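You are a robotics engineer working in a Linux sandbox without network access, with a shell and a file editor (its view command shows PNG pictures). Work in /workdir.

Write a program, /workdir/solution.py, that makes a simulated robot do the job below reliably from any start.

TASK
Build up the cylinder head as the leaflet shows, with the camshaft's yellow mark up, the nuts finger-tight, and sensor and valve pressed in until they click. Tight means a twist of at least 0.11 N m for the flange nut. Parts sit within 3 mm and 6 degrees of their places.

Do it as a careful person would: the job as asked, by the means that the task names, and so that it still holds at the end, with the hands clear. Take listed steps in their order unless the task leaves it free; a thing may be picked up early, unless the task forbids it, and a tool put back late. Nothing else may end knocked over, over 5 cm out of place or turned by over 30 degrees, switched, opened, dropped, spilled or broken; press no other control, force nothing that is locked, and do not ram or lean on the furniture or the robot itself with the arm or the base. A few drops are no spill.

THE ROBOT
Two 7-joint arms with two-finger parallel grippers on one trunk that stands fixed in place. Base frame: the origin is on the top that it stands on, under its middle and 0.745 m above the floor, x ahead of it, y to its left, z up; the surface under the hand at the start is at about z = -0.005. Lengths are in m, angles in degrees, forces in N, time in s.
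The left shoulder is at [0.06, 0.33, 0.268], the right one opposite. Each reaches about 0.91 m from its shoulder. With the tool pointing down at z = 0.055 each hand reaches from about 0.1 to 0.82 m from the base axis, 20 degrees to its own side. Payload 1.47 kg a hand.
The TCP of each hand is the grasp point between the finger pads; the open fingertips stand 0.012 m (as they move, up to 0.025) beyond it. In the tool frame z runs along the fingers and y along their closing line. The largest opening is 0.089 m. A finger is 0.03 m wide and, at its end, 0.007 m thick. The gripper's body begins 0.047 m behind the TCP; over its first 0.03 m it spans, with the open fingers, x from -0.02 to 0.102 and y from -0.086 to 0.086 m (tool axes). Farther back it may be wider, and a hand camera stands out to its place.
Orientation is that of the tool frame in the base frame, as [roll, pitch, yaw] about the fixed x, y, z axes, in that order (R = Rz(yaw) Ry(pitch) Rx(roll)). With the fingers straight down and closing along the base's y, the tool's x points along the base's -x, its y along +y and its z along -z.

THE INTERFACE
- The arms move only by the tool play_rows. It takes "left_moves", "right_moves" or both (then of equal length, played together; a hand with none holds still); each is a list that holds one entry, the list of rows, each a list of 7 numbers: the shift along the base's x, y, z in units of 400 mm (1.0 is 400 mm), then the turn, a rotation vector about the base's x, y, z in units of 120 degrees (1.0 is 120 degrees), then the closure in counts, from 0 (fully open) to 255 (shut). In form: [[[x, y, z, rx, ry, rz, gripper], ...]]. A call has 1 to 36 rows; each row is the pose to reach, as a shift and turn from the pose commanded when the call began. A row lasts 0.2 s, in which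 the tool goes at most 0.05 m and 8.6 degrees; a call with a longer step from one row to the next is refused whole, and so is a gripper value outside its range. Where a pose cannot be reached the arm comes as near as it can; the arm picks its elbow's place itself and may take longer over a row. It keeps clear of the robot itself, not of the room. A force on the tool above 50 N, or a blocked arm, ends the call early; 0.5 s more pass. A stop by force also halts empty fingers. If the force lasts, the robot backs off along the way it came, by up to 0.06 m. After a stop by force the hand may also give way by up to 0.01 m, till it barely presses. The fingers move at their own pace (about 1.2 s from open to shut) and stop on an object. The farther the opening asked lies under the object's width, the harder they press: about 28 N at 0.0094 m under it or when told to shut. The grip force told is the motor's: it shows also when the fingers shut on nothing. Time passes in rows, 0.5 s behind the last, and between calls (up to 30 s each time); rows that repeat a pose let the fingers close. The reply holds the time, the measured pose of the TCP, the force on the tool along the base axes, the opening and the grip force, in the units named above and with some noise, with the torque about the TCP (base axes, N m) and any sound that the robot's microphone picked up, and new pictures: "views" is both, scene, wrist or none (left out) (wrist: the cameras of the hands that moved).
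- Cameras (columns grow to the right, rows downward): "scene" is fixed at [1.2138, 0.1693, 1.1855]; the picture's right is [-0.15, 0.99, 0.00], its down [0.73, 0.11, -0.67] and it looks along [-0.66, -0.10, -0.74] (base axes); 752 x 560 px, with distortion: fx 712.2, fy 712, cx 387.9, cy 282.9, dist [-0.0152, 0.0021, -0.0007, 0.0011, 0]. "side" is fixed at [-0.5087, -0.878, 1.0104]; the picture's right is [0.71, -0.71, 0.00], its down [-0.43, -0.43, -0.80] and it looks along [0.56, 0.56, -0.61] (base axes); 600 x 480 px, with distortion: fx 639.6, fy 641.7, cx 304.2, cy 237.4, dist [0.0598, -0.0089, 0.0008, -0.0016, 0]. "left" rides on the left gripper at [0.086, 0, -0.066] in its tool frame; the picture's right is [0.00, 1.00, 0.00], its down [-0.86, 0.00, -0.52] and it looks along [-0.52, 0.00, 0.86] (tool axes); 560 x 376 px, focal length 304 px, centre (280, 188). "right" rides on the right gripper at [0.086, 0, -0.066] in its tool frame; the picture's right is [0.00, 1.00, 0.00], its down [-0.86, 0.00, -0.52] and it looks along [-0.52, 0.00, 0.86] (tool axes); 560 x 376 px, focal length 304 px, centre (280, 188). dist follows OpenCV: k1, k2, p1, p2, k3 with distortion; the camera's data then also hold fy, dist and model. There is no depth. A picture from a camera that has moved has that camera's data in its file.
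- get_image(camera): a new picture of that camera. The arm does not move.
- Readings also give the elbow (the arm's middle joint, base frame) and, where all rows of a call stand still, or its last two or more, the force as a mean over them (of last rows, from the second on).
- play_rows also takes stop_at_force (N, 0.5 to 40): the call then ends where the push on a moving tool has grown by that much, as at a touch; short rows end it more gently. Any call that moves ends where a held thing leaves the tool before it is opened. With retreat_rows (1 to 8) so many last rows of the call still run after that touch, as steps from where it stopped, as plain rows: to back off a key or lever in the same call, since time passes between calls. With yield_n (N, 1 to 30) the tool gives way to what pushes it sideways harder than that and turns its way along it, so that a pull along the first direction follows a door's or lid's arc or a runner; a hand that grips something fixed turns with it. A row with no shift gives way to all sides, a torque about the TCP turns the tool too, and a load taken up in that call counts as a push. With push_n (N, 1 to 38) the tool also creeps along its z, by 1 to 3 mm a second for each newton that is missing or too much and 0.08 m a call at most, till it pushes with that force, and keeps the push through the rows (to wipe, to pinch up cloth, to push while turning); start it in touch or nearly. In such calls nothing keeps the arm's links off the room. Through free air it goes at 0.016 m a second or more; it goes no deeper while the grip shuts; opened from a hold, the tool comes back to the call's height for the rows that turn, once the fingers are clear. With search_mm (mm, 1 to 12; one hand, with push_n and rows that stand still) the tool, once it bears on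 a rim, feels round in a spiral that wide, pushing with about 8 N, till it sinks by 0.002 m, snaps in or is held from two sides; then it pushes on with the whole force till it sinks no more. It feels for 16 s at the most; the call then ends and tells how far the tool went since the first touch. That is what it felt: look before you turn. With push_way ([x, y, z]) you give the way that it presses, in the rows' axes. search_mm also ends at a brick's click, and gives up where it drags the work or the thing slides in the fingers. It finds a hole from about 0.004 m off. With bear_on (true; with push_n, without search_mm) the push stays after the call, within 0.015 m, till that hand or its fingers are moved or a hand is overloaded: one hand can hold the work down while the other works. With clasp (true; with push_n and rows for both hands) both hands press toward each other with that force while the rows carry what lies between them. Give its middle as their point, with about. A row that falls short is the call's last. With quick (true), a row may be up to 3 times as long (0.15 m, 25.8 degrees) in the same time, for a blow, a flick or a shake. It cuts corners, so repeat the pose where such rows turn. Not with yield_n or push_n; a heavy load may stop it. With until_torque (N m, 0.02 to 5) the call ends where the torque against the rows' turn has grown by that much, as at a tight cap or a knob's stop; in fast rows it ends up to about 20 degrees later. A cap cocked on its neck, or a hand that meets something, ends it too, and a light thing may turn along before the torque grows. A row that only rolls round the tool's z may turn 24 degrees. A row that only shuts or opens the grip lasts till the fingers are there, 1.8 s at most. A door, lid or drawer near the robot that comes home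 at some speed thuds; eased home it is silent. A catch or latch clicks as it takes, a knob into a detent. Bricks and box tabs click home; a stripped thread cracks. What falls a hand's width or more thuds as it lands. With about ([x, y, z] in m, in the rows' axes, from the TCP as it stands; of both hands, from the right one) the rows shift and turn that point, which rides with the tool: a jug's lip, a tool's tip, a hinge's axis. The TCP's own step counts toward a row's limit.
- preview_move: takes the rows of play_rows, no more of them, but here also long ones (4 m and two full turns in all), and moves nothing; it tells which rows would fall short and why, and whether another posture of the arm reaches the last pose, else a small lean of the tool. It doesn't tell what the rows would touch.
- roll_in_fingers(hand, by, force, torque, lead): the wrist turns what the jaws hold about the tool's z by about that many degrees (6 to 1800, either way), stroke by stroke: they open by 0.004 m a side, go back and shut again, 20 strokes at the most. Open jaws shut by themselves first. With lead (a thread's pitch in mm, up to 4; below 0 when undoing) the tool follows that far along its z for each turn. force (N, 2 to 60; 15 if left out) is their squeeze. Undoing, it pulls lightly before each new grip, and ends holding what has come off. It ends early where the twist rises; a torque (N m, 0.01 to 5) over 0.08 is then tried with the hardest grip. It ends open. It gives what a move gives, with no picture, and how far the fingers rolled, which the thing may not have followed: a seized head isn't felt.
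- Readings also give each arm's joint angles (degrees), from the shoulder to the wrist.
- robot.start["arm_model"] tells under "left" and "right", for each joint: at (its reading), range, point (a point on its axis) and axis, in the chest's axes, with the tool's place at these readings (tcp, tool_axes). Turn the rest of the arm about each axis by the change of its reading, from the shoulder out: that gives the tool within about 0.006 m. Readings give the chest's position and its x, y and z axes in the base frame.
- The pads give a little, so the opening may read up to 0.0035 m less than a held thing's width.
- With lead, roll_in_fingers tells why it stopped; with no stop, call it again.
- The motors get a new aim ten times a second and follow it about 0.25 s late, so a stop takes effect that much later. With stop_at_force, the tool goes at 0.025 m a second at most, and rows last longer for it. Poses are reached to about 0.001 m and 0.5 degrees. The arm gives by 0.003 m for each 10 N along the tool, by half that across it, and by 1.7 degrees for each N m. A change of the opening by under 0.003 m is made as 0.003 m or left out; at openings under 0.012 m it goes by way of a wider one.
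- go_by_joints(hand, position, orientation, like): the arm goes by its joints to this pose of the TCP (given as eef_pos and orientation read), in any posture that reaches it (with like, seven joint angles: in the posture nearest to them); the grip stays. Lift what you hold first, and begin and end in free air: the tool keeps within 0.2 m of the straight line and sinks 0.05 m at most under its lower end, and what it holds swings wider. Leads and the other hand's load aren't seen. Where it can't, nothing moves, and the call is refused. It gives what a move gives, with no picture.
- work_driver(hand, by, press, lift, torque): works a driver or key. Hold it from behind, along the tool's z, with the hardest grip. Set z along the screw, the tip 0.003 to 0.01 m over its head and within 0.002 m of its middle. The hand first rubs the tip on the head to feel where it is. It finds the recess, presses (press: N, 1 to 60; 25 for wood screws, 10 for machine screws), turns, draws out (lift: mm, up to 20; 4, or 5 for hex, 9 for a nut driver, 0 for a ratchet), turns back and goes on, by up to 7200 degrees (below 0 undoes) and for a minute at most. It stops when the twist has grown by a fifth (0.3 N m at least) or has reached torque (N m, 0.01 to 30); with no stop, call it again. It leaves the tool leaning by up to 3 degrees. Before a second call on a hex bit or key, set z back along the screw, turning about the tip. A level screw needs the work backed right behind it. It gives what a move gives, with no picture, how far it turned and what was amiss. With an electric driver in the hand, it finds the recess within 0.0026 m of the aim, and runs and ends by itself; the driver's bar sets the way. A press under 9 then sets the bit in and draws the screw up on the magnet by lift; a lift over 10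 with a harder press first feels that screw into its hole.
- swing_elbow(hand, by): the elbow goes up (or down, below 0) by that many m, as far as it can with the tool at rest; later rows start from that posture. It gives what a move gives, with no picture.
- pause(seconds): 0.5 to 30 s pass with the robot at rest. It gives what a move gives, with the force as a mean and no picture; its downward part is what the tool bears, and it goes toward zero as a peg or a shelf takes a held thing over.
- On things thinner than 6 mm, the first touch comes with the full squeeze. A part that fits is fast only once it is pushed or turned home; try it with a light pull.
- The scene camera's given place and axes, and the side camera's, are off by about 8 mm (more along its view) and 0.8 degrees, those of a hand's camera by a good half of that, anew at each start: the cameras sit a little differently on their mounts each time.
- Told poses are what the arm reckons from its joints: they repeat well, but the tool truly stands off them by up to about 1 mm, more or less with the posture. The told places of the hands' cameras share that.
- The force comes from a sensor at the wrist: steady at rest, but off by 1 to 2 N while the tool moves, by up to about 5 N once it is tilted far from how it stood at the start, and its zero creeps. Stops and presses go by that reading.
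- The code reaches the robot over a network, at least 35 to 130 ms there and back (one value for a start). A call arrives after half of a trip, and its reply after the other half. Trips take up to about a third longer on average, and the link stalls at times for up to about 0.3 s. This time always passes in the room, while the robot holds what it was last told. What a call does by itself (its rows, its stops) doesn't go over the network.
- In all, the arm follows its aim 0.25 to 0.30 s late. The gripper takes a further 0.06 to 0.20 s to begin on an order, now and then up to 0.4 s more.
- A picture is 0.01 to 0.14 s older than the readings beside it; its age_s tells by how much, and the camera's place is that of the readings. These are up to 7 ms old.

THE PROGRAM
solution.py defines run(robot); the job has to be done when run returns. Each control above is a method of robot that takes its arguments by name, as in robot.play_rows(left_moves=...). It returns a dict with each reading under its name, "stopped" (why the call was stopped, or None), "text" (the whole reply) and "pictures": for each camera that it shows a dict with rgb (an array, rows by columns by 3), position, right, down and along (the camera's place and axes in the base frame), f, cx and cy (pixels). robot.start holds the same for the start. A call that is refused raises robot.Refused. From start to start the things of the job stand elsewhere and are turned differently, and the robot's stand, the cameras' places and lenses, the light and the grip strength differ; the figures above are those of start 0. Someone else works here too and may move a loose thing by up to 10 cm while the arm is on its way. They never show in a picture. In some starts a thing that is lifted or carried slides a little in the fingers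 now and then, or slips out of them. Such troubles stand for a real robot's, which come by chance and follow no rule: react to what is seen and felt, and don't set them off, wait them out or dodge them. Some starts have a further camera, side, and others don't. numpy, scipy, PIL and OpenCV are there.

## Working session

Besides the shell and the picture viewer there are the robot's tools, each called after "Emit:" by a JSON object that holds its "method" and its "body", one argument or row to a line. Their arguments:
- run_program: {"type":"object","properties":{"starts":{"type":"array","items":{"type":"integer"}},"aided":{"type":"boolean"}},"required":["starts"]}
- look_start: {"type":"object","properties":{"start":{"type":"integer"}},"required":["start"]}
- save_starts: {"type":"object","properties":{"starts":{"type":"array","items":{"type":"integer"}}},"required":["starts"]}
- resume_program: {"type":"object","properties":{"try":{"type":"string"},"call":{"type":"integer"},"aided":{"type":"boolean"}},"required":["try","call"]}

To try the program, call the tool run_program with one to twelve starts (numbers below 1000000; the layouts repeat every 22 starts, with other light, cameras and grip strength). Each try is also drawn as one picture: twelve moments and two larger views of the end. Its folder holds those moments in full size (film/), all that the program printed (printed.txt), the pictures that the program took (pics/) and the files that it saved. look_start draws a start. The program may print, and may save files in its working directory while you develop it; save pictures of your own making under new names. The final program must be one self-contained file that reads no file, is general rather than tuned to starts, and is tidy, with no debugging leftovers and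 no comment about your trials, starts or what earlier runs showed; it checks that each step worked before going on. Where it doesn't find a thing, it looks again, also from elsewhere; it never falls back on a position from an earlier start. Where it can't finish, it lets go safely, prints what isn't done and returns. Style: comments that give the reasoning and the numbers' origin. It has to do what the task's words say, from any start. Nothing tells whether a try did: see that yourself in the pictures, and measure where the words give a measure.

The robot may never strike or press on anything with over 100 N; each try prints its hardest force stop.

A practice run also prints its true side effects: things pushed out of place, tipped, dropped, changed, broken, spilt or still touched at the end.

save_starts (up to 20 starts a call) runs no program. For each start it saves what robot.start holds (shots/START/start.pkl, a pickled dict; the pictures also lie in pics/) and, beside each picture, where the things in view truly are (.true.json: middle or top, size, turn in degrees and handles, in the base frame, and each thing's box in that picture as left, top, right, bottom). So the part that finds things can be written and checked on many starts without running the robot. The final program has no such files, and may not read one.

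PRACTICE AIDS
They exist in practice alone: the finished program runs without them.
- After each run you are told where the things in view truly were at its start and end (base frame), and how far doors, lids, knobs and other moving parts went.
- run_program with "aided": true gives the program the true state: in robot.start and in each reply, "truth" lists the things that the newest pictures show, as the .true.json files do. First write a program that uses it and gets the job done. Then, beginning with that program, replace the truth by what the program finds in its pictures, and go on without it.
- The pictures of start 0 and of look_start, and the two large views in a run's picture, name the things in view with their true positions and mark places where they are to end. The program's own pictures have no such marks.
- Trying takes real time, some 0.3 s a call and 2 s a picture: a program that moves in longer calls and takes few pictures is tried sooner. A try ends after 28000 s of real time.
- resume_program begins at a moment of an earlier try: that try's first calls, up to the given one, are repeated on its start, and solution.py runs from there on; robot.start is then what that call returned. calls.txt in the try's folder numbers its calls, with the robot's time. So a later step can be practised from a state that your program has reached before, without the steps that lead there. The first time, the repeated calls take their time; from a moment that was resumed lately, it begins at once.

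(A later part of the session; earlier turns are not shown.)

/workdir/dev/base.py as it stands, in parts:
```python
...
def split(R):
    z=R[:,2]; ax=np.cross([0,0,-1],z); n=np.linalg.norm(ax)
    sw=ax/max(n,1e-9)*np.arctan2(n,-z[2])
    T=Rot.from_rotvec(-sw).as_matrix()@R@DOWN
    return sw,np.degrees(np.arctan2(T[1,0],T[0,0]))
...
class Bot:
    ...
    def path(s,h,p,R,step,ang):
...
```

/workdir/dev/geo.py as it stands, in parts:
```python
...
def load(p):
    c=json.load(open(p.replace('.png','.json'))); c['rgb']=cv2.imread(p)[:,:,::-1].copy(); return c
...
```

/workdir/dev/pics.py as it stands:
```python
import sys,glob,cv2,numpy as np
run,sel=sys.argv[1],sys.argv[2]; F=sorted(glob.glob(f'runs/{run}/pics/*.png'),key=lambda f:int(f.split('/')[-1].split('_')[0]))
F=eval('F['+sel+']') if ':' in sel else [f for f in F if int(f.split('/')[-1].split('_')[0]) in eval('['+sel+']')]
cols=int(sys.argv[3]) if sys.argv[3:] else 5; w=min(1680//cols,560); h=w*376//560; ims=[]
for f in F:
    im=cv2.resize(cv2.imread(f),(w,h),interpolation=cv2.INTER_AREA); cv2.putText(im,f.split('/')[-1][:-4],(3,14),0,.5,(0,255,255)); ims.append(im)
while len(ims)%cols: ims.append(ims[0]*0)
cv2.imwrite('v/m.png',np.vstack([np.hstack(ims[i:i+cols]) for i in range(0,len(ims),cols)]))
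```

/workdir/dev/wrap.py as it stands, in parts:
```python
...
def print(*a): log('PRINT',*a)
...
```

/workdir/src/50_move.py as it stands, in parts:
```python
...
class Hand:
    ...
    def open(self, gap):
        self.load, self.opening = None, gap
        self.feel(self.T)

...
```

Emit:
{"method": "run_program", "body": {
  "starts": [144,145,146,147,148,149,150,151,152,153,154,155]
}}

```text
start 144: the program ran to its end; ended at 3104 s after 1400 calls; force stops 0; side effects: none; picture: runs/045_start144/film.png
truly, at the start (base frame, m): exhaust tappet middle [0.367, 0.211, 0.008], turned 80.0 degrees; inlet tappet middle [0.382, 0.485, 0.008], turned -119.0 degrees; inlet tappet middle [0.572, -0.016, 0.008], turned 150.0 degrees; exhaust tappet middle [0.3, 0.224, 0.008], turned -34.0 degrees; exhaust tappet middle [0.258, 0.305, 0.008], turned -155.0 degrees; inlet tappet middle [0.581, 0.237, 0.008], turned 24.0 degrees; inlet tappet middle [0.23, 0.227, 0.008], turned -39.0 degrees; exhaust tappet middle [0.626, 0.14, 0.008], turned -130.0 degrees; camshaft middle [0.189, -0.116, 0.015], turned -88.0 degrees; bearing cap middle [0.497, -0.066, 0.008], turned -58.0 degrees; bearing cap middle [0.408, -0.335, 0.008], turned -91.0 degrees; bearing cap middle [0.309, -0.286, 0.008], turned 16.0 degrees; flange nut middle [0.485, -0.262, 0.001], turned -57.0 degrees; flange nut middle [0.328, -0.377, 0.001], turned 90.0 degrees; flange nut middle [0.45, -0.403, 0.001], turned 152.0 degrees; flange nut middle [0.256, -0.16, 0.001], turned -33.0 degrees
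truly, at the end (base frame, m): exhaust tappet middle [0.381, -0.162, 0.106], turned -79.0 degrees; inlet tappet middle [0.385, -0.09, 0.106], turned 136.0 degrees; inlet tappet middle [0.383, -0.126, 0.106], turned 74.0 degrees; exhaust tappet middle [0.386, -0.055, 0.106], turned -21.0 degrees; exhaust tappet middle [0.389, 0.005, 0.106], turned 8.0 degrees; inlet tappet middle [0.391, 0.039, 0.106], turned -25.0 degrees; inlet tappet middle [0.392, 0.076, 0.106], turned 123.0 degrees; exhaust tappet middle [0.394, 0.112, 0.106], turned 142.0 degrees; camshaft middle [0.388, -0.017, 0.135], turned -93.0 degrees; bearing cap middle [0.38, -0.192, 0.149], turned -93.0 degrees; bearing cap middle [0.387, -0.025, 0.149], turned 87.0 degrees; bearing cap middle [0.396, 0.142, 0.149], turned -93.0 degrees; flange nut middle [0.412, -0.026, 0.168], turned -1.0 degrees; flange nut middle [0.364, -0.024, 0.168], turned -170.0 degrees; flange nut middle [0.356, -0.191, 0.168], turned -110.0 degrees; flange nut middle [0.419, 0.141, 0.168], turned -58.0 degrees
Setback: the fingers did not meet the inlet tappet as expected.
Setback: something is in the way of the hand.
Setback: the fingers did not meet the sensor as expected.
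Setback: the fingers did not meet the sensor as expected.
The cylinder head is built up.

start 145: the program ran to its end; ended at 3163 s after 1432 calls; force stops 0; side effects: none; picture: runs/045_start145/film.png
truly, at the start (base frame, m): exhaust tappet middle [0.255, 0.189, 0.01], turned -97.0 degrees; inlet tappet middle [0.498, 0.005, 0.01], turned 45.0 degrees; inlet tappet middle [0.579, 0.085, 0.01], turned -75.0 degrees; exhaust tappet middle [0.08, 0.188, 0.01], turned -10.0 degrees; exhaust tappet middle [0.244, 0.306, 0.01], turned 52.0 degrees; inlet tappet middle [0.502, 0.108, 0.01], turned -111.0 degrees; inlet tappet middle [0.293, 0.428, 0.01], turned 37.0 degrees; exhaust tappet middle [0.162, 0.127, 0.01], turned 108.0 degrees; camshaft middle [0.176, -0.179, 0.017], turned 87.0 degrees; bearing cap middle [0.464, -0.245, 0.01], turned -136.0 degrees; bearing cap middle [0.366, -0.237, 0.01], turned 117.0 degrees; bearing cap middle [0.397, -0.356, 0.01], turned 151.0 degrees; flange nut middle [0.32, -0.434, 0.003], turned 63.0 degrees; flange nut middle [0.308, -0.348, 0.003], turned -101.0 degrees; flange nut middle [0.21, -0.277, 0.003], turned 83.0 degrees; flange nut middle [0.223, -0.329, 0.003], turned -61.0 degrees
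truly, at the end (base frame, m): exhaust tappet middle [0.371, 0.108, 0.108], turned -17.0 degrees; inlet tappet middle [0.372, 0.072, 0.108], turned 1.0 degrees; inlet tappet middle [0.375, -0.094, 0.108], turned 119.0 degrees; exhaust tappet middle [0.373, 0.001, 0.108], turned 112.0 degrees; exhaust tappet middle [0.374, -0.06, 0.108], turned -35.0 degrees; inlet tappet middle [0.372, 0.036, 0.108], turned -140.0 degrees; inlet tappet middle [0.376, -0.131, 0.108], turned -172.0 degrees; exhaust tappet middle [0.377, -0.167, 0.108], turned -26.0 degrees; camshaft middle [0.374, -0.021, 0.137], turned -89.0 degrees; bearing cap middle [0.374, -0.029, 0.151], turned 91.0 degrees; bearing cap middle [0.377, -0.197, 0.151], turned -89.0 degrees; bearing cap middle [0.37, 0.137, 0.151], turned 91.0 degrees; flange nut middle [0.394, 0.138, 0.17], turned -121.0 degrees; flange nut middle [0.354, -0.197, 0.17], turned 59.0 degrees; flange nut middle [0.35, -0.03, 0.17], turned 52.0 degrees; flange nut middle [0.402, -0.196, 0.17], turned -174.0 degrees
Setback: the exhaust tappet slipped out of the fingers.
Setback: the fingers did not meet the bearing cap as expected.
Setback: the bearing cap slipped out of the fingers.
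Setback: the flange nut slipped out of the fingers.
Setback: the sensor slipped out of the fingers.
The cylinder head is built up.

start 146: the program ran to its end; ended at 2987 s after 1333 calls; force stops 0; side effects: none; picture: runs/045_start146/film.png
truly, at the start (base frame, m): exhaust tappet middle [0.52, 0.412, 0.005], turned -102.0 degrees; inlet tappet middle [0.572, 0.405, 0.005], turned -101.0 degrees; inlet tappet middle [0.181, 0.58, 0.005], turned 179.0 degrees; exhaust tappet middle [0.182, 0.01, 0.005], turned 68.0 degrees; exhaust tappet middle [0.374, 0.352, 0.005], turned -137.0 degrees; inlet tappet middle [0.126, 0.478, 0.005], turned -126.0 degrees; inlet tappet middle [0.315, 0.501, 0.005], turned -115.0 degrees; exhaust tappet middle [0.341, 0.66, 0.005], turned -179.0 degrees; camshaft middle [0.294, 0.126, 0.032], turned -94.0 degrees; bearing cap middle [0.364, -0.133, 0.005], turned -116.0 degrees; bearing cap middle [0.496, -0.097, 0.005], turned -36.0 degrees; bearing cap middle [0.412, -0.222, 0.005], turned 158.0 degrees; flange nut middle [0.443, -0.161, -0.002], turned -174.0 degrees; flange nut middle [0.149, -0.145, -0.002], turned -99.0 degrees; flange nut middle [0.467, -0.223, -0.002], turned 151.0 degrees; flange nut middle [0.43, -0.08, -0.002], turned -35.0 degrees
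truly, at the end (base frame, m): exhaust tappet middle [0.398, 0.143, 0.103], turned 52.0 degrees; inlet tappet middle [0.406, 0.013, 0.103], turned 37.0 degrees; inlet tappet middle [0.404, 0.049, 0.103], turned 124.0 degrees; exhaust tappet middle [0.409, -0.022, 0.103], turned 115.0 degrees; exhaust tappet middle [0.392, 0.25, 0.103], turned -100.0 degrees; inlet tappet middle [0.394, 0.215, 0.103], turned -96.0 degrees; inlet tappet middle [0.396, 0.179, 0.103], turned 53.0 degrees; exhaust tappet middle [0.402, 0.084, 0.103], turned 155.0 degrees; camshaft middle [0.4, 0.122, 0.133], turned -86.0 degrees; bearing cap middle [0.401, 0.114, 0.146], turned 94.0 degrees; bearing cap middle [0.41, -0.053, 0.146], turned 94.0 degrees; bearing cap middle [0.389, 0.281, 0.146], turned -86.0 degrees; flange nut middle [0.424, 0.115, 0.165], turned 128.0 degrees; flange nut middle [0.366, 0.279, 0.165], turned 17.0 degrees; flange nut middle [0.387, -0.054, 0.165], turned -43.0 degrees; flange nut middle [0.435, -0.051, 0.165], turned 128.0 degrees
Setback: the inlet tappet slipped out of the fingers.
Setback: the inlet tappet slipped out of the fingers.
Setback: the exhaust tappet slipped out of the fingers.
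Setback: the camshaft has shifted in the fingers.
Setback: the bearing cap slipped out of the fingers.
Setback: the flange nut slipped out of the fingers.
The cylinder head is built up.

start 147: the program ran to its end; ended at 3079 s after 1378 calls; force stops 0; side effects: none; picture: runs/045_start147/film.png
truly, at the start (base frame, m): exhaust tappet middle [0.543, 0.182, 0.009], turned -12.0 degrees; inlet tappet middle [0.3, 0.17, 0.009], turned 160.0 degrees; inlet tappet middle [0.448, 0.138, 0.009], turned -141.0 degrees; exhaust tappet middle [0.204, 0.43, 0.009], turned 71.0 degrees; exhaust tappet middle [0.176, 0.282, 0.009], turned 168.0 degrees; inlet tappet middle [0.256, 0.321, 0.009], turned -115.0 degrees; inlet tappet middle [0.552, 0.367, 0.009], turned -77.0 degrees; exhaust tappet middle [0.234, 0.212, 0.009], turned -154.0 degrees; camshaft middle [0.135, -0.069, 0.016], turned -76.0 degrees; bearing cap middle [0.151, -0.383, 0.009], turned -123.0 degrees; bearing cap middle [0.33, -0.524, 0.009], turned -137.0 degrees; bearing cap middle [0.407, -0.296, 0.009], turned -138.0 degrees; flange nut middle [0.418, -0.355, 0.002], turned 4.0 degrees; flange nut middle [0.333, -0.27, 0.002], turned -64.0 degrees; flange nut middle [0.243, -0.435, 0.002], turned 13.0 degrees; flange nut middle [0.375, -0.422, 0.002], turned -161.0 degrees
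truly, at the end (base frame, m): exhaust tappet middle [0.359, -0.096, 0.107], turned -41.0 degrees; inlet tappet middle [0.359, -0.131, 0.107], turned -3.0 degrees; inlet tappet middle [0.357, -0.001, 0.107], turned -79.0 degrees; exhaust tappet middle [0.358, -0.036, 0.107], turned -107.0 degrees; exhaust tappet middle [0.356, 0.071, 0.107], turned 79.0 degrees; inlet tappet middle [0.36, -0.167, 0.107], turned 66.0 degrees; inlet tappet middle [0.357, 0.035, 0.107], turned -24.0 degrees; exhaust tappet middle [0.361, -0.203, 0.107], turned -62.0 degrees; camshaft middle [0.358, -0.058, 0.136], turned -89.0 degrees; bearing cap middle [0.361, -0.234, 0.149], turned -89.0 degrees; bearing cap middle [0.358, -0.066, 0.149], turned -89.0 degrees; bearing cap middle [0.355, 0.101, 0.149], turned -89.0 degrees; flange nut middle [0.332, 0.1, 0.169], turned -157.0 degrees; flange nut middle [0.337, -0.234, 0.169], turned 89.0 degrees; flange nut middle [0.385, -0.233, 0.169], turned 140.0 degrees; flange nut middle [0.38, 0.101, 0.168], turned 86.0 degrees
Setback: the inlet tappet slipped out of the fingers.
Setback: the bearing cap did not stay where it was laid.
Setback: the sensor has shifted in the fingers.
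Setback: the fingers did not meet the sensor as expected.
The cylinder head is built up.

start 148: the program ran to its end; ended at 3423 s after 1518 calls; force stops 0; side effects: none; picture: runs/045_start148/film.png
truly, at the start (base frame, m): exhaust tappet middle [0.502, 0.338, 0.004], turned -133.0 degrees; inlet tappet middle [0.558, 0.417, 0.004], turned 29.0 degrees; inlet tappet middle [0.39, 0.393, 0.004], turned 172.0 degrees; exhaust tappet middle [0.329, 0.529, 0.004], turned -3.0 degrees; exhaust tappet middle [0.212, 0.345, 0.004], turned 169.0 degrees; inlet tappet middle [0.284, 0.357, 0.004], turned -83.0 degrees; inlet tappet middle [0.408, 0.564, 0.004], turned -75.0 degrees; exhaust tappet middle [0.309, 0.415, 0.004], turned 163.0 degrees; camshaft middle [0.26, -0.088, 0.011], turned 174.0 degrees; bearing cap middle [0.112, 0.093, 0.004], turned 92.0 degrees; bearing cap middle [0.353, -0.18, 0.004], turned 78.0 degrees; bearing cap middle [0.083, -0.251, 0.004], turned -81.0 degrees; flange nut middle [0.207, -0.133, -0.003], turned -138.0 degrees; flange nut middle [0.347, -0.295, -0.003], turned 160.0 degrees; flange nut middle [0.457, -0.2, -0.003], turned 133.0 degrees; flange nut middle [0.403, -0.273, -0.003], turned 42.0 degrees
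truly, at the end (base frame, m): exhaust tappet middle [0.369, 0.011, 0.102], turned -107.0 degrees; inlet tappet middle [0.39, 0.248, 0.102], turned -81.0 degrees; inlet tappet middle [0.375, 0.082, 0.102], turned -1.0 degrees; exhaust tappet middle [0.383, 0.177, 0.102], turned 142.0 degrees; exhaust tappet middle [0.393, 0.284, 0.102], turned -61.0 degrees; inlet tappet middle [0.387, 0.212, 0.102], turned 152.0 degrees; inlet tappet middle [0.372, 0.046, 0.102], turned 145.0 degrees; exhaust tappet middle [0.378, 0.117, 0.102], turned -83.0 degrees; camshaft middle [0.382, 0.155, 0.131], turned -95.0 degrees; bearing cap middle [0.396, 0.313, 0.144], turned -95.0 degrees; bearing cap middle [0.38, 0.148, 0.144], turned -95.0 degrees; bearing cap middle [0.367, -0.019, 0.144], turned 85.0 degrees; flange nut middle [0.371, 0.316, 0.164], turned -180.0 degrees; flange nut middle [0.419, 0.311, 0.163], turned 60.0 degrees; flange nut middle [0.39, -0.021, 0.164], turned -16.0 degrees; flange nut middle [0.405, 0.145, 0.163], turned 0.0 degrees
Setback: the exhaust tappet slipped out of the fingers.
Setback: the flange nut slipped out of the fingers.
Setback: the valve slipped out of the fingers.
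Setback: the fingers did not meet the valve as expected.
Setback: the valve slipped out of the fingers.
Setback: something is in the way of the hand.
Setback: the valve is not where it was seen.
Setback: the valve slipped out of the fingers.
The cylinder head is built up.

start 149: the program ran to its end; ended at 4669 s after 2213 calls; force stops 0; side effects: none; picture: runs/045_start149/film.png
truly, at the start (base frame, m): exhaust tappet middle [0.323, 0.364, 0.011], turned 175.0 degrees; inlet tappet middle [0.448, -0.057, 0.011], turned 0.0 degrees; inlet tappet middle [0.28, 0.412, 0.011], turned 9.0 degrees; exhaust tappet middle [0.317, 0.286, 0.011], turned 49.0 degrees; exhaust tappet middle [0.423, 0.439, 0.011], turned 123.0 degrees; inlet tappet middle [0.341, 0.541, 0.011], turned -25.0 degrees; inlet tappet middle [0.357, 0.425, 0.011], turned 147.0 degrees; exhaust tappet middle [0.15, 0.351, 0.011], turned 171.0 degrees; camshaft middle [0.202, 0.081, 0.037], turned -96.0 degrees; bearing cap middle [0.099, -0.2, 0.011], turned 167.0 degrees; bearing cap middle [0.227, -0.286, 0.011], turned 177.0 degrees; bearing cap middle [0.376, -0.2, 0.011], turned -109.0 degrees; flange nut middle [0.417, -0.45, 0.004], turned -118.0 degrees; flange nut middle [0.381, -0.258, 0.004], turned -155.0 degrees; flange nut middle [0.306, -0.233, 0.004], turned -61.0 degrees; flange nut middle [0.327, -0.5, 0.004], turned 94.0 degrees
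truly, at the end (base frame, m): exhaust tappet middle [0.319, -0.132, 0.109], turned 39.0 degrees; inlet tappet middle [0.323, 0.07, 0.109], turned 121.0 degrees; inlet tappet middle [0.32, -0.06, 0.109], turned 38.0 degrees; exhaust tappet middle [0.321, -0.025, 0.109], turned 124.0 degrees; exhaust tappet middle [0.322, 0.035, 0.109], turned 146.0 degrees; inlet tappet middle [0.323, 0.106, 0.109], turned -35.0 degrees; inlet tappet middle [0.319, -0.096, 0.109], turned -174.0 degrees; exhaust tappet middle [0.324, 0.142, 0.109], turned 164.0 degrees; camshaft middle [0.322, 0.013, 0.138], turned -91.0 degrees; bearing cap middle [0.325, 0.171, 0.152], turned -91.0 degrees; bearing cap middle [0.321, 0.004, 0.152], turned -91.0 degrees; bearing cap middle [0.318, -0.163, 0.152], turned -91.0 degrees; flange nut middle [0.346, 0.004, 0.171], turned 3.0 degrees; flange nut middle [0.298, 0.005, 0.171], turned -46.0 degrees; flange nut middle [0.349, 0.171, 0.171], turned -57.0 degrees; flange nut middle [0.301, 0.172, 0.171], turned 71.0 degrees
Setback: the inlet tappet slipped out of the fingers.
Setback: the exhaust tappet slipped out of the fingers.
Setback: the exhaust tappet slipped out of the fingers.
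Setback: the exhaust tappet did not stay where it was laid.
Setback: no exhaust tappet can be gripped.
Setback: no exhaust tappet can be gripped.
Setback: no exhaust tappet can be gripped.
Setback: no exhaust tappet can be gripped.
Setback: the exhaust tappet slipped out of the fingers.
Setback: the camshaft lies otherwise than it seemed.
Setback: the camshaft does not lie in its bearings with the mark up.
Setback: the flange nut slipped out of the fingers.
Setback: the flange nut is not where it was seen.
Setback: the flange nut is not where it was seen.
Setback: the flange nut is not where it was seen.
The cylinder head is built up.

start 150: the program ran to its end; ended at 2403 s after 999 calls; force stops 0; side effects: none; picture: runs/045_start150/film.png
truly, at the start (base frame, m): exhaust tappet middle [0.361, 0.282, 0.006], turned 15.0 degrees; inlet tappet middle [0.395, 0.35, 0.006], turned -49.0 degrees; inlet tappet middle [0.333, 0.346, 0.006], turned -43.0 degrees; exhaust tappet middle [0.535, 0.258, 0.006], turned 34.0 degrees; exhaust tappet middle [0.24, 0.297, 0.006], turned 99.0 degrees; inlet tappet middle [0.515, 0.118, 0.006], turned 82.0 degrees; inlet tappet middle [0.194, 0.408, 0.006], turned 80.0 degrees; exhaust tappet middle [0.581, 0.42, 0.006], turned -79.0 degrees; camshaft middle [0.277, 0.037, 0.032], turned -95.0 degrees; bearing cap middle [0.535, 0.034, 0.006], turned -111.0 degrees; bearing cap middle [0.325, -0.232, 0.006], turned -26.0 degrees; bearing cap middle [0.456, -0.224, 0.006], turned 36.0 degrees; flange nut middle [0.266, -0.167, -0.001], turned -159.0 degrees; flange nut middle [0.181, -0.144, -0.001], turned -78.0 degrees; flange nut middle [0.442, -0.437, -0.001], turned -69.0 degrees; flange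 nut middle [0.182, -0.107, -0.001], turned -28.0 degrees
truly, at the end (base frame, m): exhaust tappet middle [0.401, -0.008, 0.104], turned 34.0 degrees; inlet tappet middle [0.403, -0.079, 0.104], turned -139.0 degrees; inlet tappet middle [0.399, 0.086, 0.104], turned 102.0 degrees; exhaust tappet middle [0.397, 0.158, 0.104], turned -125.0 degrees; exhaust tappet middle [0.403, -0.115, 0.104], turned -123.0 degrees; inlet tappet middle [0.402, -0.044, 0.104], turned -170.0 degrees; inlet tappet middle [0.398, 0.123, 0.104], turned -56.0 degrees; exhaust tappet middle [0.4, 0.052, 0.104], turned -123.0 degrees; camshaft middle [0.4, 0.031, 0.133], turned -89.0 degrees; bearing cap middle [0.401, 0.022, 0.147], turned 91.0 degrees; bearing cap middle [0.396, 0.188, 0.147], turned 91.0 degrees; bearing cap middle [0.404, -0.145, 0.147], turned 92.0 degrees; flange nut middle [0.428, -0.145, 0.166], turned -115.0 degrees; flange nut middle [0.376, 0.021, 0.166], turned 169.0 degrees; flange nut middle [0.372, 0.188, 0.166], turned 6.0 degrees; flange nut middle [0.424, 0.022, 0.166], turned 125.0 degrees
The cylinder head is built up.

start 151: the program ran to its end; ended at 3309 s after 1451 calls; force stops 0; side effects: none; picture: runs/045_start151/film.png
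truly, at the start (base frame, m): exhaust tappet middle [0.288, 0.098, 0.009], turned -39.0 degrees; inlet tappet middle [0.443, 0.339, 0.009], turned 38.0 degrees; inlet tappet middle [0.211, 0.167, 0.009], turned 133.0 degrees; exhaust tappet middle [0.576, -0.008, 0.009], turned 69.0 degrees; exhaust tappet middle [0.118, 0.152, 0.009], turned -16.0 degrees; inlet tappet middle [0.208, 0.408, 0.009], turned -161.0 degrees; inlet tappet middle [0.561, 0.134, 0.009], turned 13.0 degrees; exhaust tappet middle [0.372, 0.191, 0.009], turned -132.0 degrees; camshaft middle [0.166, -0.19, 0.016], turned -95.0 degrees; bearing cap middle [0.314, -0.465, 0.009], turned -142.0 degrees; bearing cap middle [0.296, -0.565, 0.009], turned 148.0 degrees; bearing cap middle [0.412, -0.444, 0.009], turned 133.0 degrees; flange nut middle [0.177, -0.445, 0.002], turned -129.0 degrees; flange nut middle [0.22, -0.441, 0.002], turned -77.0 degrees; flange nut middle [0.306, -0.334, 0.002], turned -166.0 degrees; flange nut middle [0.371, -0.541, 0.002], turned -21.0 degrees
truly, at the end (base frame, m): exhaust tappet middle [0.373, -0.249, 0.107], turned 124.0 degrees; inlet tappet middle [0.373, -0.212, 0.107], turned 99.0 degrees; inlet tappet middle [0.373, -0.176, 0.107], turned 28.0 degrees; exhaust tappet middle [0.374, -0.141, 0.107], turned -22.0 degrees; exhaust tappet middle [0.375, 0.025, 0.107], turned 44.0 degrees; inlet tappet middle [0.375, -0.011, 0.107], turned 79.0 degrees; inlet tappet middle [0.374, -0.046, 0.107], turned -19.0 degrees; exhaust tappet middle [0.374, -0.081, 0.107], turned 108.0 degrees; camshaft middle [0.374, -0.103, 0.136], turned -90.0 degrees; bearing cap middle [0.375, 0.055, 0.15], turned 90.0 degrees; bearing cap middle [0.372, -0.279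, 0.15], turned 90.0 degrees; bearing cap middle [0.374, -0.111, 0.15], turned 89.0 degrees; flange nut middle [0.348, -0.278, 0.169], turned 5.0 degrees; flange nut middle [0.431, -0.4, 0.002], turned 59.0 degrees; flange nut middle [0.351, 0.056, 0.169], turned -175.0 degrees; flange nut middle [0.398, -0.112, 0.169], turned -117.0 degrees
Setback: the fingers did not meet the inlet tappet as expected.
Setback: the camshaft has shifted in the fingers.
Setback: the nut did not run down tight.
Setback: the flange nut did not go in.
Setback: the flange nut did not go in.
Setback: the flange nut did not go in.
Setback: the flange nut did not go in.
Setback: the flange nut did not go in.
Setback: the flange nut did not go in.
Setback: the flange nut did not go in.
Setback: the flange nut did not go in.
Not done: 2 x flange nut, 1 x sensor, 1 x valve

start 152: the program ran to its end; ended at 2802 s after 1233 calls; force stops 1, the hardest at 50 N; side effects: none; picture: runs/045_start152/film.png
truly, at the start (base frame, m): exhaust tappet middle [0.168, 0.415, 0.003], turned -165.0 degrees; inlet tappet middle [0.401, 0.361, 0.003], turned 147.0 degrees; inlet tappet middle [0.538, 0.505, 0.003], turned -95.0 degrees; exhaust tappet middle [0.394, 0.559, 0.003], turned 151.0 degrees; exhaust tappet middle [0.4, 0.612, 0.003], turned 63.0 degrees; inlet tappet middle [0.284, 0.414, 0.003], turned 20.0 degrees; inlet tappet middle [0.347, 0.466, 0.003], turned 126.0 degrees; exhaust tappet middle [0.274, 0.225, 0.003], turned -13.0 degrees; camshaft middle [0.122, -0.004, 0.011], turned -96.0 degrees; bearing cap middle [0.159, -0.276, 0.004], turned 51.0 degrees; bearing cap middle [0.344, -0.346, 0.004], turned -61.0 degrees; bearing cap middle [0.234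, -0.004, 0.004], turned 35.0 degrees; flange nut middle [0.231, -0.117, -0.004], turned -23.0 degrees; flange nut middle [0.214, -0.216, -0.004], turned -61.0 degrees; flange nut middle [0.342, -0.208, -0.004], turned 48.0 degrees; flange nut middle [0.433, -0.076, -0.004], turned -165.0 degrees
truly, at the end (base frame, m): exhaust tappet middle [0.368, 0.285, 0.101], turned -136.0 degrees; inlet tappet middle [0.366, 0.213, 0.101], turned -80.0 degrees; inlet tappet middle [0.367, 0.249, 0.101], turned -34.0 degrees; exhaust tappet middle [0.364, 0.118, 0.101], turned -122.0 degrees; exhaust tappet middle [0.365, 0.177, 0.101], turned -28.0 degrees; inlet tappet middle [0.363, 0.083, 0.101], turned 65.0 degrees; inlet tappet middle [0.362, 0.047, 0.101], turned -175.0 degrees; exhaust tappet middle [0.362, 0.01, 0.101], turned -104.0 degrees; camshaft middle [0.365, 0.156, 0.131], turned -91.0 degrees; bearing cap middle [0.361, -0.02, 0.144], turned -91.0 degrees; bearing cap middle [0.364, 0.148, 0.144], turned -91.0 degrees; bearing cap middle [0.367, 0.314, 0.144], turned 89.0 degrees; flange nut middle [0.344, 0.315, 0.163], turned 72.0 degrees; flange nut middle [0.385, -0.02, 0.163], turned -160.0 degrees; flange nut middle [0.337, -0.019, 0.163], turned 177.0 degrees; flange nut middle [0.34, 0.148, 0.163], turned -109.0 degrees
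Setback: the fingers did not meet the inlet tappet as expected.
The cylinder head is built up.

start 153: the program ran to its end; ended at 2485 s after 1037 calls; force stops 0; side effects: none; picture: runs/045_start153/film.png
truly, at the start (base frame, m): exhaust tappet middle [0.311, 0.526, 0.006], turned 34.0 degrees; inlet tappet middle [0.504, 0.043, 0.006], turned 166.0 degrees; inlet tappet middle [0.487, 0.337, 0.006], turned -157.0 degrees; exhaust tappet middle [0.168, 0.414, 0.006], turned 63.0 degrees; exhaust tappet middle [0.082, 0.174, 0.006], turned -30.0 degrees; inlet tappet middle [0.475, 0.396, 0.006], turned -14.0 degrees; inlet tappet middle [0.253, 0.478, 0.006], turned 165.0 degrees; exhaust tappet middle [0.32, 0.445, 0.006], turned 59.0 degrees; camshaft middle [0.197, 0.083, 0.032], turned -84.0 degrees; bearing cap middle [0.442, -0.25, 0.006], turned -177.0 degrees; bearing cap middle [0.072, 0.097, 0.006], turned -104.0 degrees; bearing cap middle [0.381, -0.31, 0.006], turned 11.0 degrees; flange nut middle [0.236, -0.143, -0.001], turned -133.0 degrees; flange nut middle [0.4, -0.211, -0.001], turned -122.0 degrees; flange nut middle [0.362, -0.119, -0.001], turned -91.0 degrees; flange nut middle [0.228, -0.214, -0.001], turned 82.0 degrees
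truly, at the end (base frame, m): exhaust tappet middle [0.352, -0.05, 0.104], turned -97.0 degrees; inlet tappet middle [0.333, 0.187, 0.104], turned 178.0 degrees; inlet tappet middle [0.336, 0.152, 0.104], turned 57.0 degrees; exhaust tappet middle [0.329, 0.223, 0.104], turned -71.0 degrees; exhaust tappet middle [0.343, 0.057, 0.104], turned -100.0 degrees; inlet tappet middle [0.346, 0.022, 0.104], turned 50.0 degrees; inlet tappet middle [0.349, -0.014, 0.104], turned -170.0 degrees; exhaust tappet middle [0.338, 0.117, 0.104], turned 170.0 degrees; camshaft middle [0.34, 0.096, 0.133], turned -85.0 degrees; bearing cap middle [0.328, 0.254, 0.147], turned -85.0 degrees; bearing cap middle [0.341, 0.087, 0.147], turned 95.0 degrees; bearing cap middle [0.355, -0.08, 0.147], turned -85.0 degrees; flange nut middle [0.33, -0.082, 0.166], turned 18.0 degrees; flange nut middle [0.365, 0.089, 0.166], turned -111.0 degrees; flange nut middle [0.378, -0.078, 0.166], turned -152.0 degrees; flange nut middle [0.317, 0.085, 0.166], turned -42.0 degrees
Setback: the inlet tappet slipped out of the fingers.
Setback: the valve slipped out of the fingers.
The cylinder head is built up.

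start 154: the program ran to its end; ended at 2611 s after 1152 calls; force stops 0; side effects: none; picture: runs/045_start154/film.png
truly, at the start (base frame, m): exhaust tappet middle [0.234, 0.34, 0.008], turned -69.0 degrees; inlet tappet middle [0.353, 0.438, 0.008], turned -10.0 degrees; inlet tappet middle [0.509, 0.204, 0.008], turned 87.0 degrees; exhaust tappet middle [0.29, 0.315, 0.008], turned 175.0 degrees; exhaust tappet middle [0.259, 0.554, 0.008], turned -17.0 degrees; inlet tappet middle [0.538, 0.354, 0.008], turned 62.0 degrees; inlet tappet middle [0.244, 0.266, 0.008], turned 120.0 degrees; exhaust tappet middle [0.243, 0.401, 0.008], turned -116.0 degrees; camshaft middle [0.108, 0.014, 0.034], turned -96.0 degrees; bearing cap middle [0.505, -0.094, 0.008], turned 160.0 degrees; bearing cap middle [0.176, -0.196, 0.008], turned 164.0 degrees; bearing cap middle [0.241, -0.265, 0.008], turned -153.0 degrees; flange nut middle [0.439, -0.03, 0.001], turned -34.0 degrees; flange nut middle [0.352, -0.484, 0.001], turned -48.0 degrees; flange nut middle [0.17, -0.403, 0.001], turned 45.0 degrees; flange nut middle [0.299, -0.314, 0.001], turned -20.0 degrees
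truly, at the end (base frame, m): exhaust tappet middle [0.309, 0.026, 0.106], turned 50.0 degrees; inlet tappet middle [0.303, -0.105, 0.106], turned 137.0 degrees; inlet tappet middle [0.311, 0.061, 0.106], turned -96.0 degrees; exhaust tappet middle [0.306, -0.034, 0.106], turned -37.0 degrees; exhaust tappet middle [0.302, -0.141, 0.106], turned 118.0 degrees; inlet tappet middle [0.312, 0.097, 0.106], turned 135.0 degrees; inlet tappet middle [0.305, -0.069, 0.106], turned -123.0 degrees; exhaust tappet middle [0.314, 0.133, 0.106], turned 106.0 degrees; camshaft middle [0.308, 0.004, 0.135], turned -93.0 degrees; bearing cap middle [0.3, -0.171, 0.149], turned 87.0 degrees; bearing cap middle [0.308, -0.004, 0.149], turned 88.0 degrees; bearing cap middle [0.315, 0.163, 0.149], turned -93.0 degrees; flange nut middle [0.284, -0.003, 0.168], turned -49.0 degrees; flange nut middle [0.339, 0.162, 0.168], turned -118.0 degrees; flange nut middle [0.324, -0.172, 0.168], turned -178.0 degrees; flange nut middle [0.291, 0.164, 0.168], turned -56.0 degrees
The cylinder head is built up.

start 155: the program ran to its end; ended at 2640 s after 1168 calls; force stops 0; side effects: none; picture: runs/045_start155/film.png
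truly, at the start (base frame, m): exhaust tappet middle [0.526, -0.007, 0.005], turned -27.0 degrees; inlet tappet middle [0.388, 0.398, 0.005], turned -88.0 degrees; inlet tappet middle [0.637, 0.174, 0.005], turned 163.0 degrees; exhaust tappet middle [0.401, 0.553, 0.005], turned -21.0 degrees; exhaust tappet middle [0.585, 0.325, 0.005], turned 105.0 degrees; inlet tappet middle [0.356, 0.615, 0.005], turned 144.0 degrees; inlet tappet middle [0.271, 0.369, 0.005], turned -42.0 degrees; exhaust tappet middle [0.393, 0.501, 0.005], turned 104.0 degrees; camshaft middle [0.14, 0.092, 0.012], turned -94.0 degrees; bearing cap middle [0.24, -0.167, 0.005], turned -109.0 degrees; bearing cap middle [0.156, -0.225, 0.005], turned -153.0 degrees; bearing cap middle [0.379, -0.223, 0.005], turned -160.0 degrees; flange nut middle [0.263, -0.382, -0.002], turned -67.0 degrees; flange nut middle [0.398, -0.32, -0.002], turned 157.0 degrees; flange nut middle [0.023, -0.231, -0.002], turned 62.0 degrees; flange nut middle [0.26, 0.104, -0.002], turned -41.0 degrees
truly, at the end (base frame, m): exhaust tappet middle [0.358, -0.069, 0.103], turned 11.0 degrees; inlet tappet middle [0.366, 0.003, 0.103], turned 72.0 degrees; inlet tappet middle [0.385, 0.168, 0.103], turned 82.0 degrees; exhaust tappet middle [0.37, 0.037, 0.103], turned -41.0 degrees; exhaust tappet middle [0.388, 0.204, 0.103], turned -66.0 degrees; inlet tappet middle [0.362, -0.034, 0.103], turned 122.0 degrees; inlet tappet middle [0.381, 0.132, 0.103], turned -143.0 degrees; exhaust tappet middle [0.377, 0.097, 0.103], turned 83.0 degrees; camshaft middle [0.374, 0.075, 0.132], turned -96.0 degrees; bearing cap middle [0.374, 0.067, 0.146], turned 84.0 degrees; bearing cap middle [0.354, -0.098, 0.146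], turned 84.0 degrees; bearing cap middle [0.392, 0.233, 0.146], turned -97.0 degrees; flange nut middle [0.331, -0.096, 0.165], turned 96.0 degrees; flange nut middle [0.368, 0.236, 0.165], turned 7.0 degrees; flange nut middle [0.379, -0.102, 0.165], turned -123.0 degrees; flange nut middle [0.349, 0.07, 0.165], turned -80.0 degrees
Setback: the fingers did not meet the inlet tappet as expected.
Setback: the camshaft has shifted in the fingers.
Setback: the camshaft slipped out of the fingers.
The cylinder head is built up.
```

```bash
cd /workdir; ls runs/045_start144/film | tail -3; for s in 144 145 146 147 148 149 150 151 152 153 154 155; do echo $s $(python -c "
import cv2,glob;print(cv2.imread(sorted(glob.glob('runs/045_start$s/film/*.png'))[-1]).shape)") $(grep -c "snap\|click" runs/045_start$s/calls.txt) $(grep -vc " s \(play_rows\|go_by_joints\|preview_move\|roll_in_fingers\)$" runs/045_start$s/calls.txt); done; grep -v " s \(play_rows\|go_by_joints\|preview_move\|roll_in_fingers\)$" runs/045_start152/calls.txt | cut -c1-170 | head -40; grep -B1 "roll_in" runs/045_start151/calls.txt | tr '\n' ';' | cut -c1-1500
```

```text
09_2228s.png
10_2909s.png
11_3104s.png
144 (400, 640, 3) 0 0
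145 (400, 640, 3) 0 0
146 (400, 640, 3) 0 0
147 (400, 640, 3) 0 0
148 (400, 640, 3) 0 0
149 (400, 640, 3) 0 0
150 (400, 640, 3) 0 0
151 (400, 640, 3) 0 0
152 (400, 640, 3) 0 0
153 (400, 640, 3) 0 0
154 (400, 640, 3) 0 0
155 (400, 640, 3) 0 0
720 1208.5 s play_rows;721 1261.1 s roll_in_fingers;722 1322.2 s roll_in_fingers;723 1367.9 s roll_in_fingers;--;757 1407.9 s play_rows;758 1460.2 s roll_in_fingers;759 1519.9 s roll_in_fingers;760 1561.9 s roll_in_fingers;--;834 1668.4 s play_rows;835 1720.9 s roll_in_fingers;836 1780.5 s roll_in_fingers;837 1824.1 s roll_in_fingers;--;911 1923.2 s play_rows;912 1975.8 s roll_in_fingers;913 2036.3 s roll_in_fingers;914 2070.3 s roll_in_fingers;--;983 2168.7 s play_rows;984 2234.1 s roll_in_fingers;985 2296.2 s roll_in_fingers;986 2358.8 s roll_in_fingers;987 2426.8 s roll_in_fingers;
```

View /workdir/runs/045_start152/film.png

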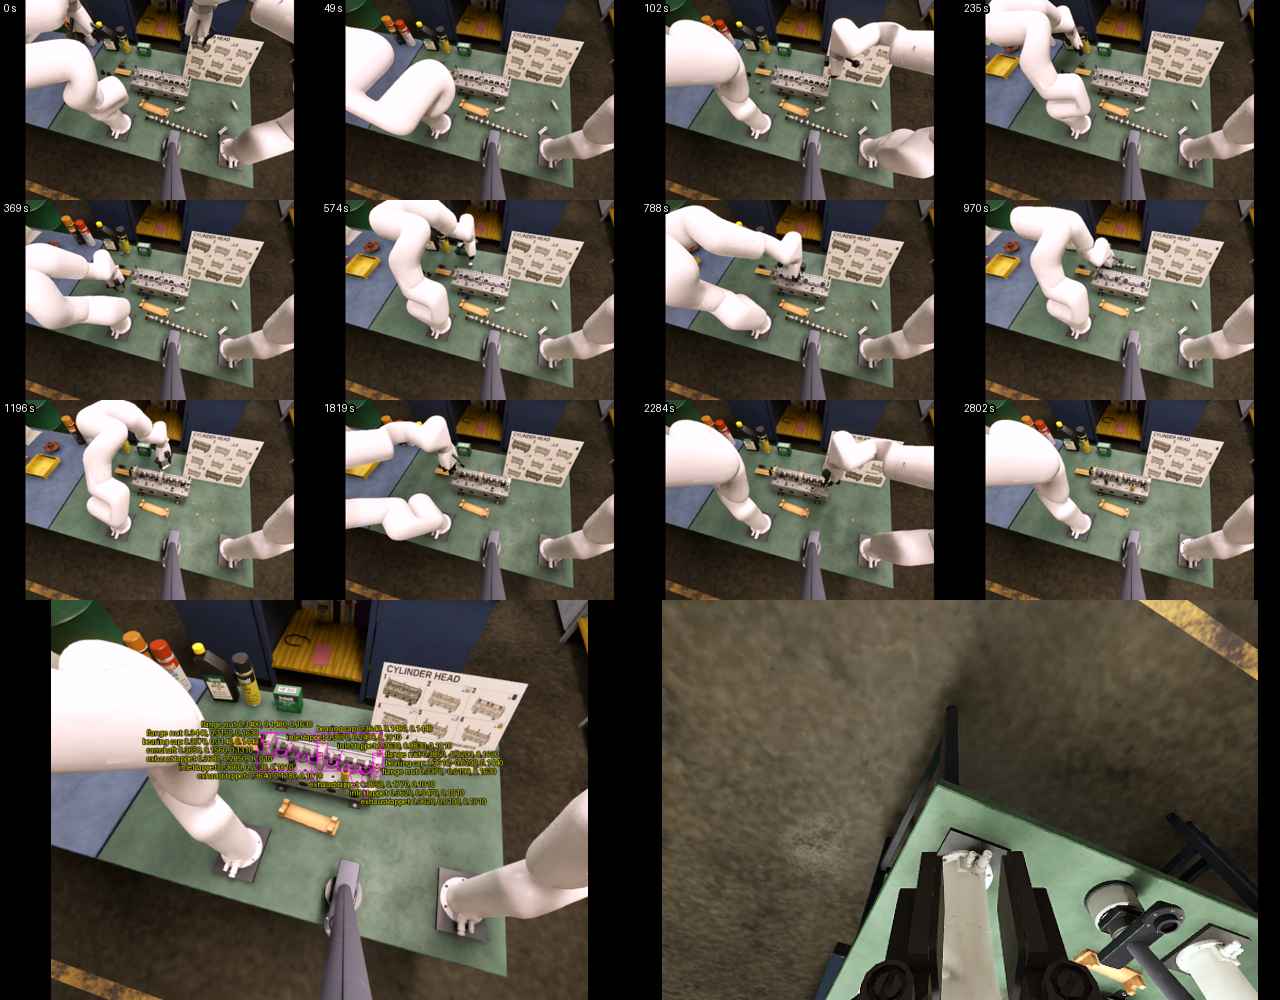

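```bash
cd /workdir; cat > /tmp/t60.py <<'E'
import glob,json,os,cv2,numpy as np
rows=[]
for s in range(144,156):
    P=sorted((int(os.path.basename(f).split('_')[0]),f) for f in glob.glob(f'runs/045_start{s}/pics/*.json'))
    C=[(n,f,json.load(open(f))) for n,f in P if n]
    # portraits repeat the same four camera places
    from collections import Counter
    key=lambda c:tuple(np.round(np.array(c['position'])/.01))
    first=[i for i,(n,f,c) in enumerate(C) if sum(np.linalg.norm(np.subtract(c['position'],d['position']))<.004 for _,_,d in C)>=5 and c['position'][2]<.42 and -.9<c['along'][2]<-.7]
    last=first[-4:]; ims=[cv2.resize(cv2.imread(C[i][1][:-5]+'.png')[:230],(420,172),interpolation=cv2.INTER_AREA) for i in (last[2],last[3])]
    im=np.hstack(ims); cv2.putText(im,f'{s} #{C[last[2]][0]}/{C[-1][0]}',(3,14),0,.5,(0,255,255)); rows.append(im)
cv2.imwrite('v/ends.png',np.vstack([np.hstack(rows[i:i+2]) for i in range(0,12,2)]))
E
python /tmp/t60.py; ls runs/045_start151/pics | grep png | sort -n | awk -F_ '$1>1005 && $1<1085' | tr '\n' ' '; sed -n 970,992p runs/045_start151/calls.txt | tr '\n' ';'; python dev/pics.py 044_start138 75 1; python dev/pics.py 045_start151 "$(ls runs/045_start151/pics | grep png | sort -n | awk -F_ '$1>990 && $1<1085 {print $1}' | head -12 | paste -sd,)" 4
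```

```text
1013_right.png 1015_right.png 1017_right.png 1019_right.png 1024_right.png 1034_right.png 1037_right.png 1066_left.png 1068_left.png 1070_left.png 1072_left.png 1079_right.png 1081_right.png 1083_right.png 970 2156.0 s go_by_joints;971 2156.8 s play_rows;972 2156.9 s preview_move;973 2159.3 s play_rows;974 2160.1 s play_rows;975 2162.0 s play_rows;976 2162.8 s play_rows;977 2163.7 s play_rows;978 2164.5 s play_rows;979 2165.3 s play_rows;980 2166.2 s play_rows;981 2167.0 s play_rows;982 2167.8 s play_rows;983 2168.7 s play_rows;984 2234.1 s roll_in_fingers;985 2296.2 s roll_in_fingers;986 2358.8 s roll_in_fingers;987 2426.8 s roll_in_fingers;988 2427.6 s play_rows;989 2427.7 s preview_move;990 2428.7 s play_rows;991 2428.8 s preview_move;992 2429.8 s play_rows;
```

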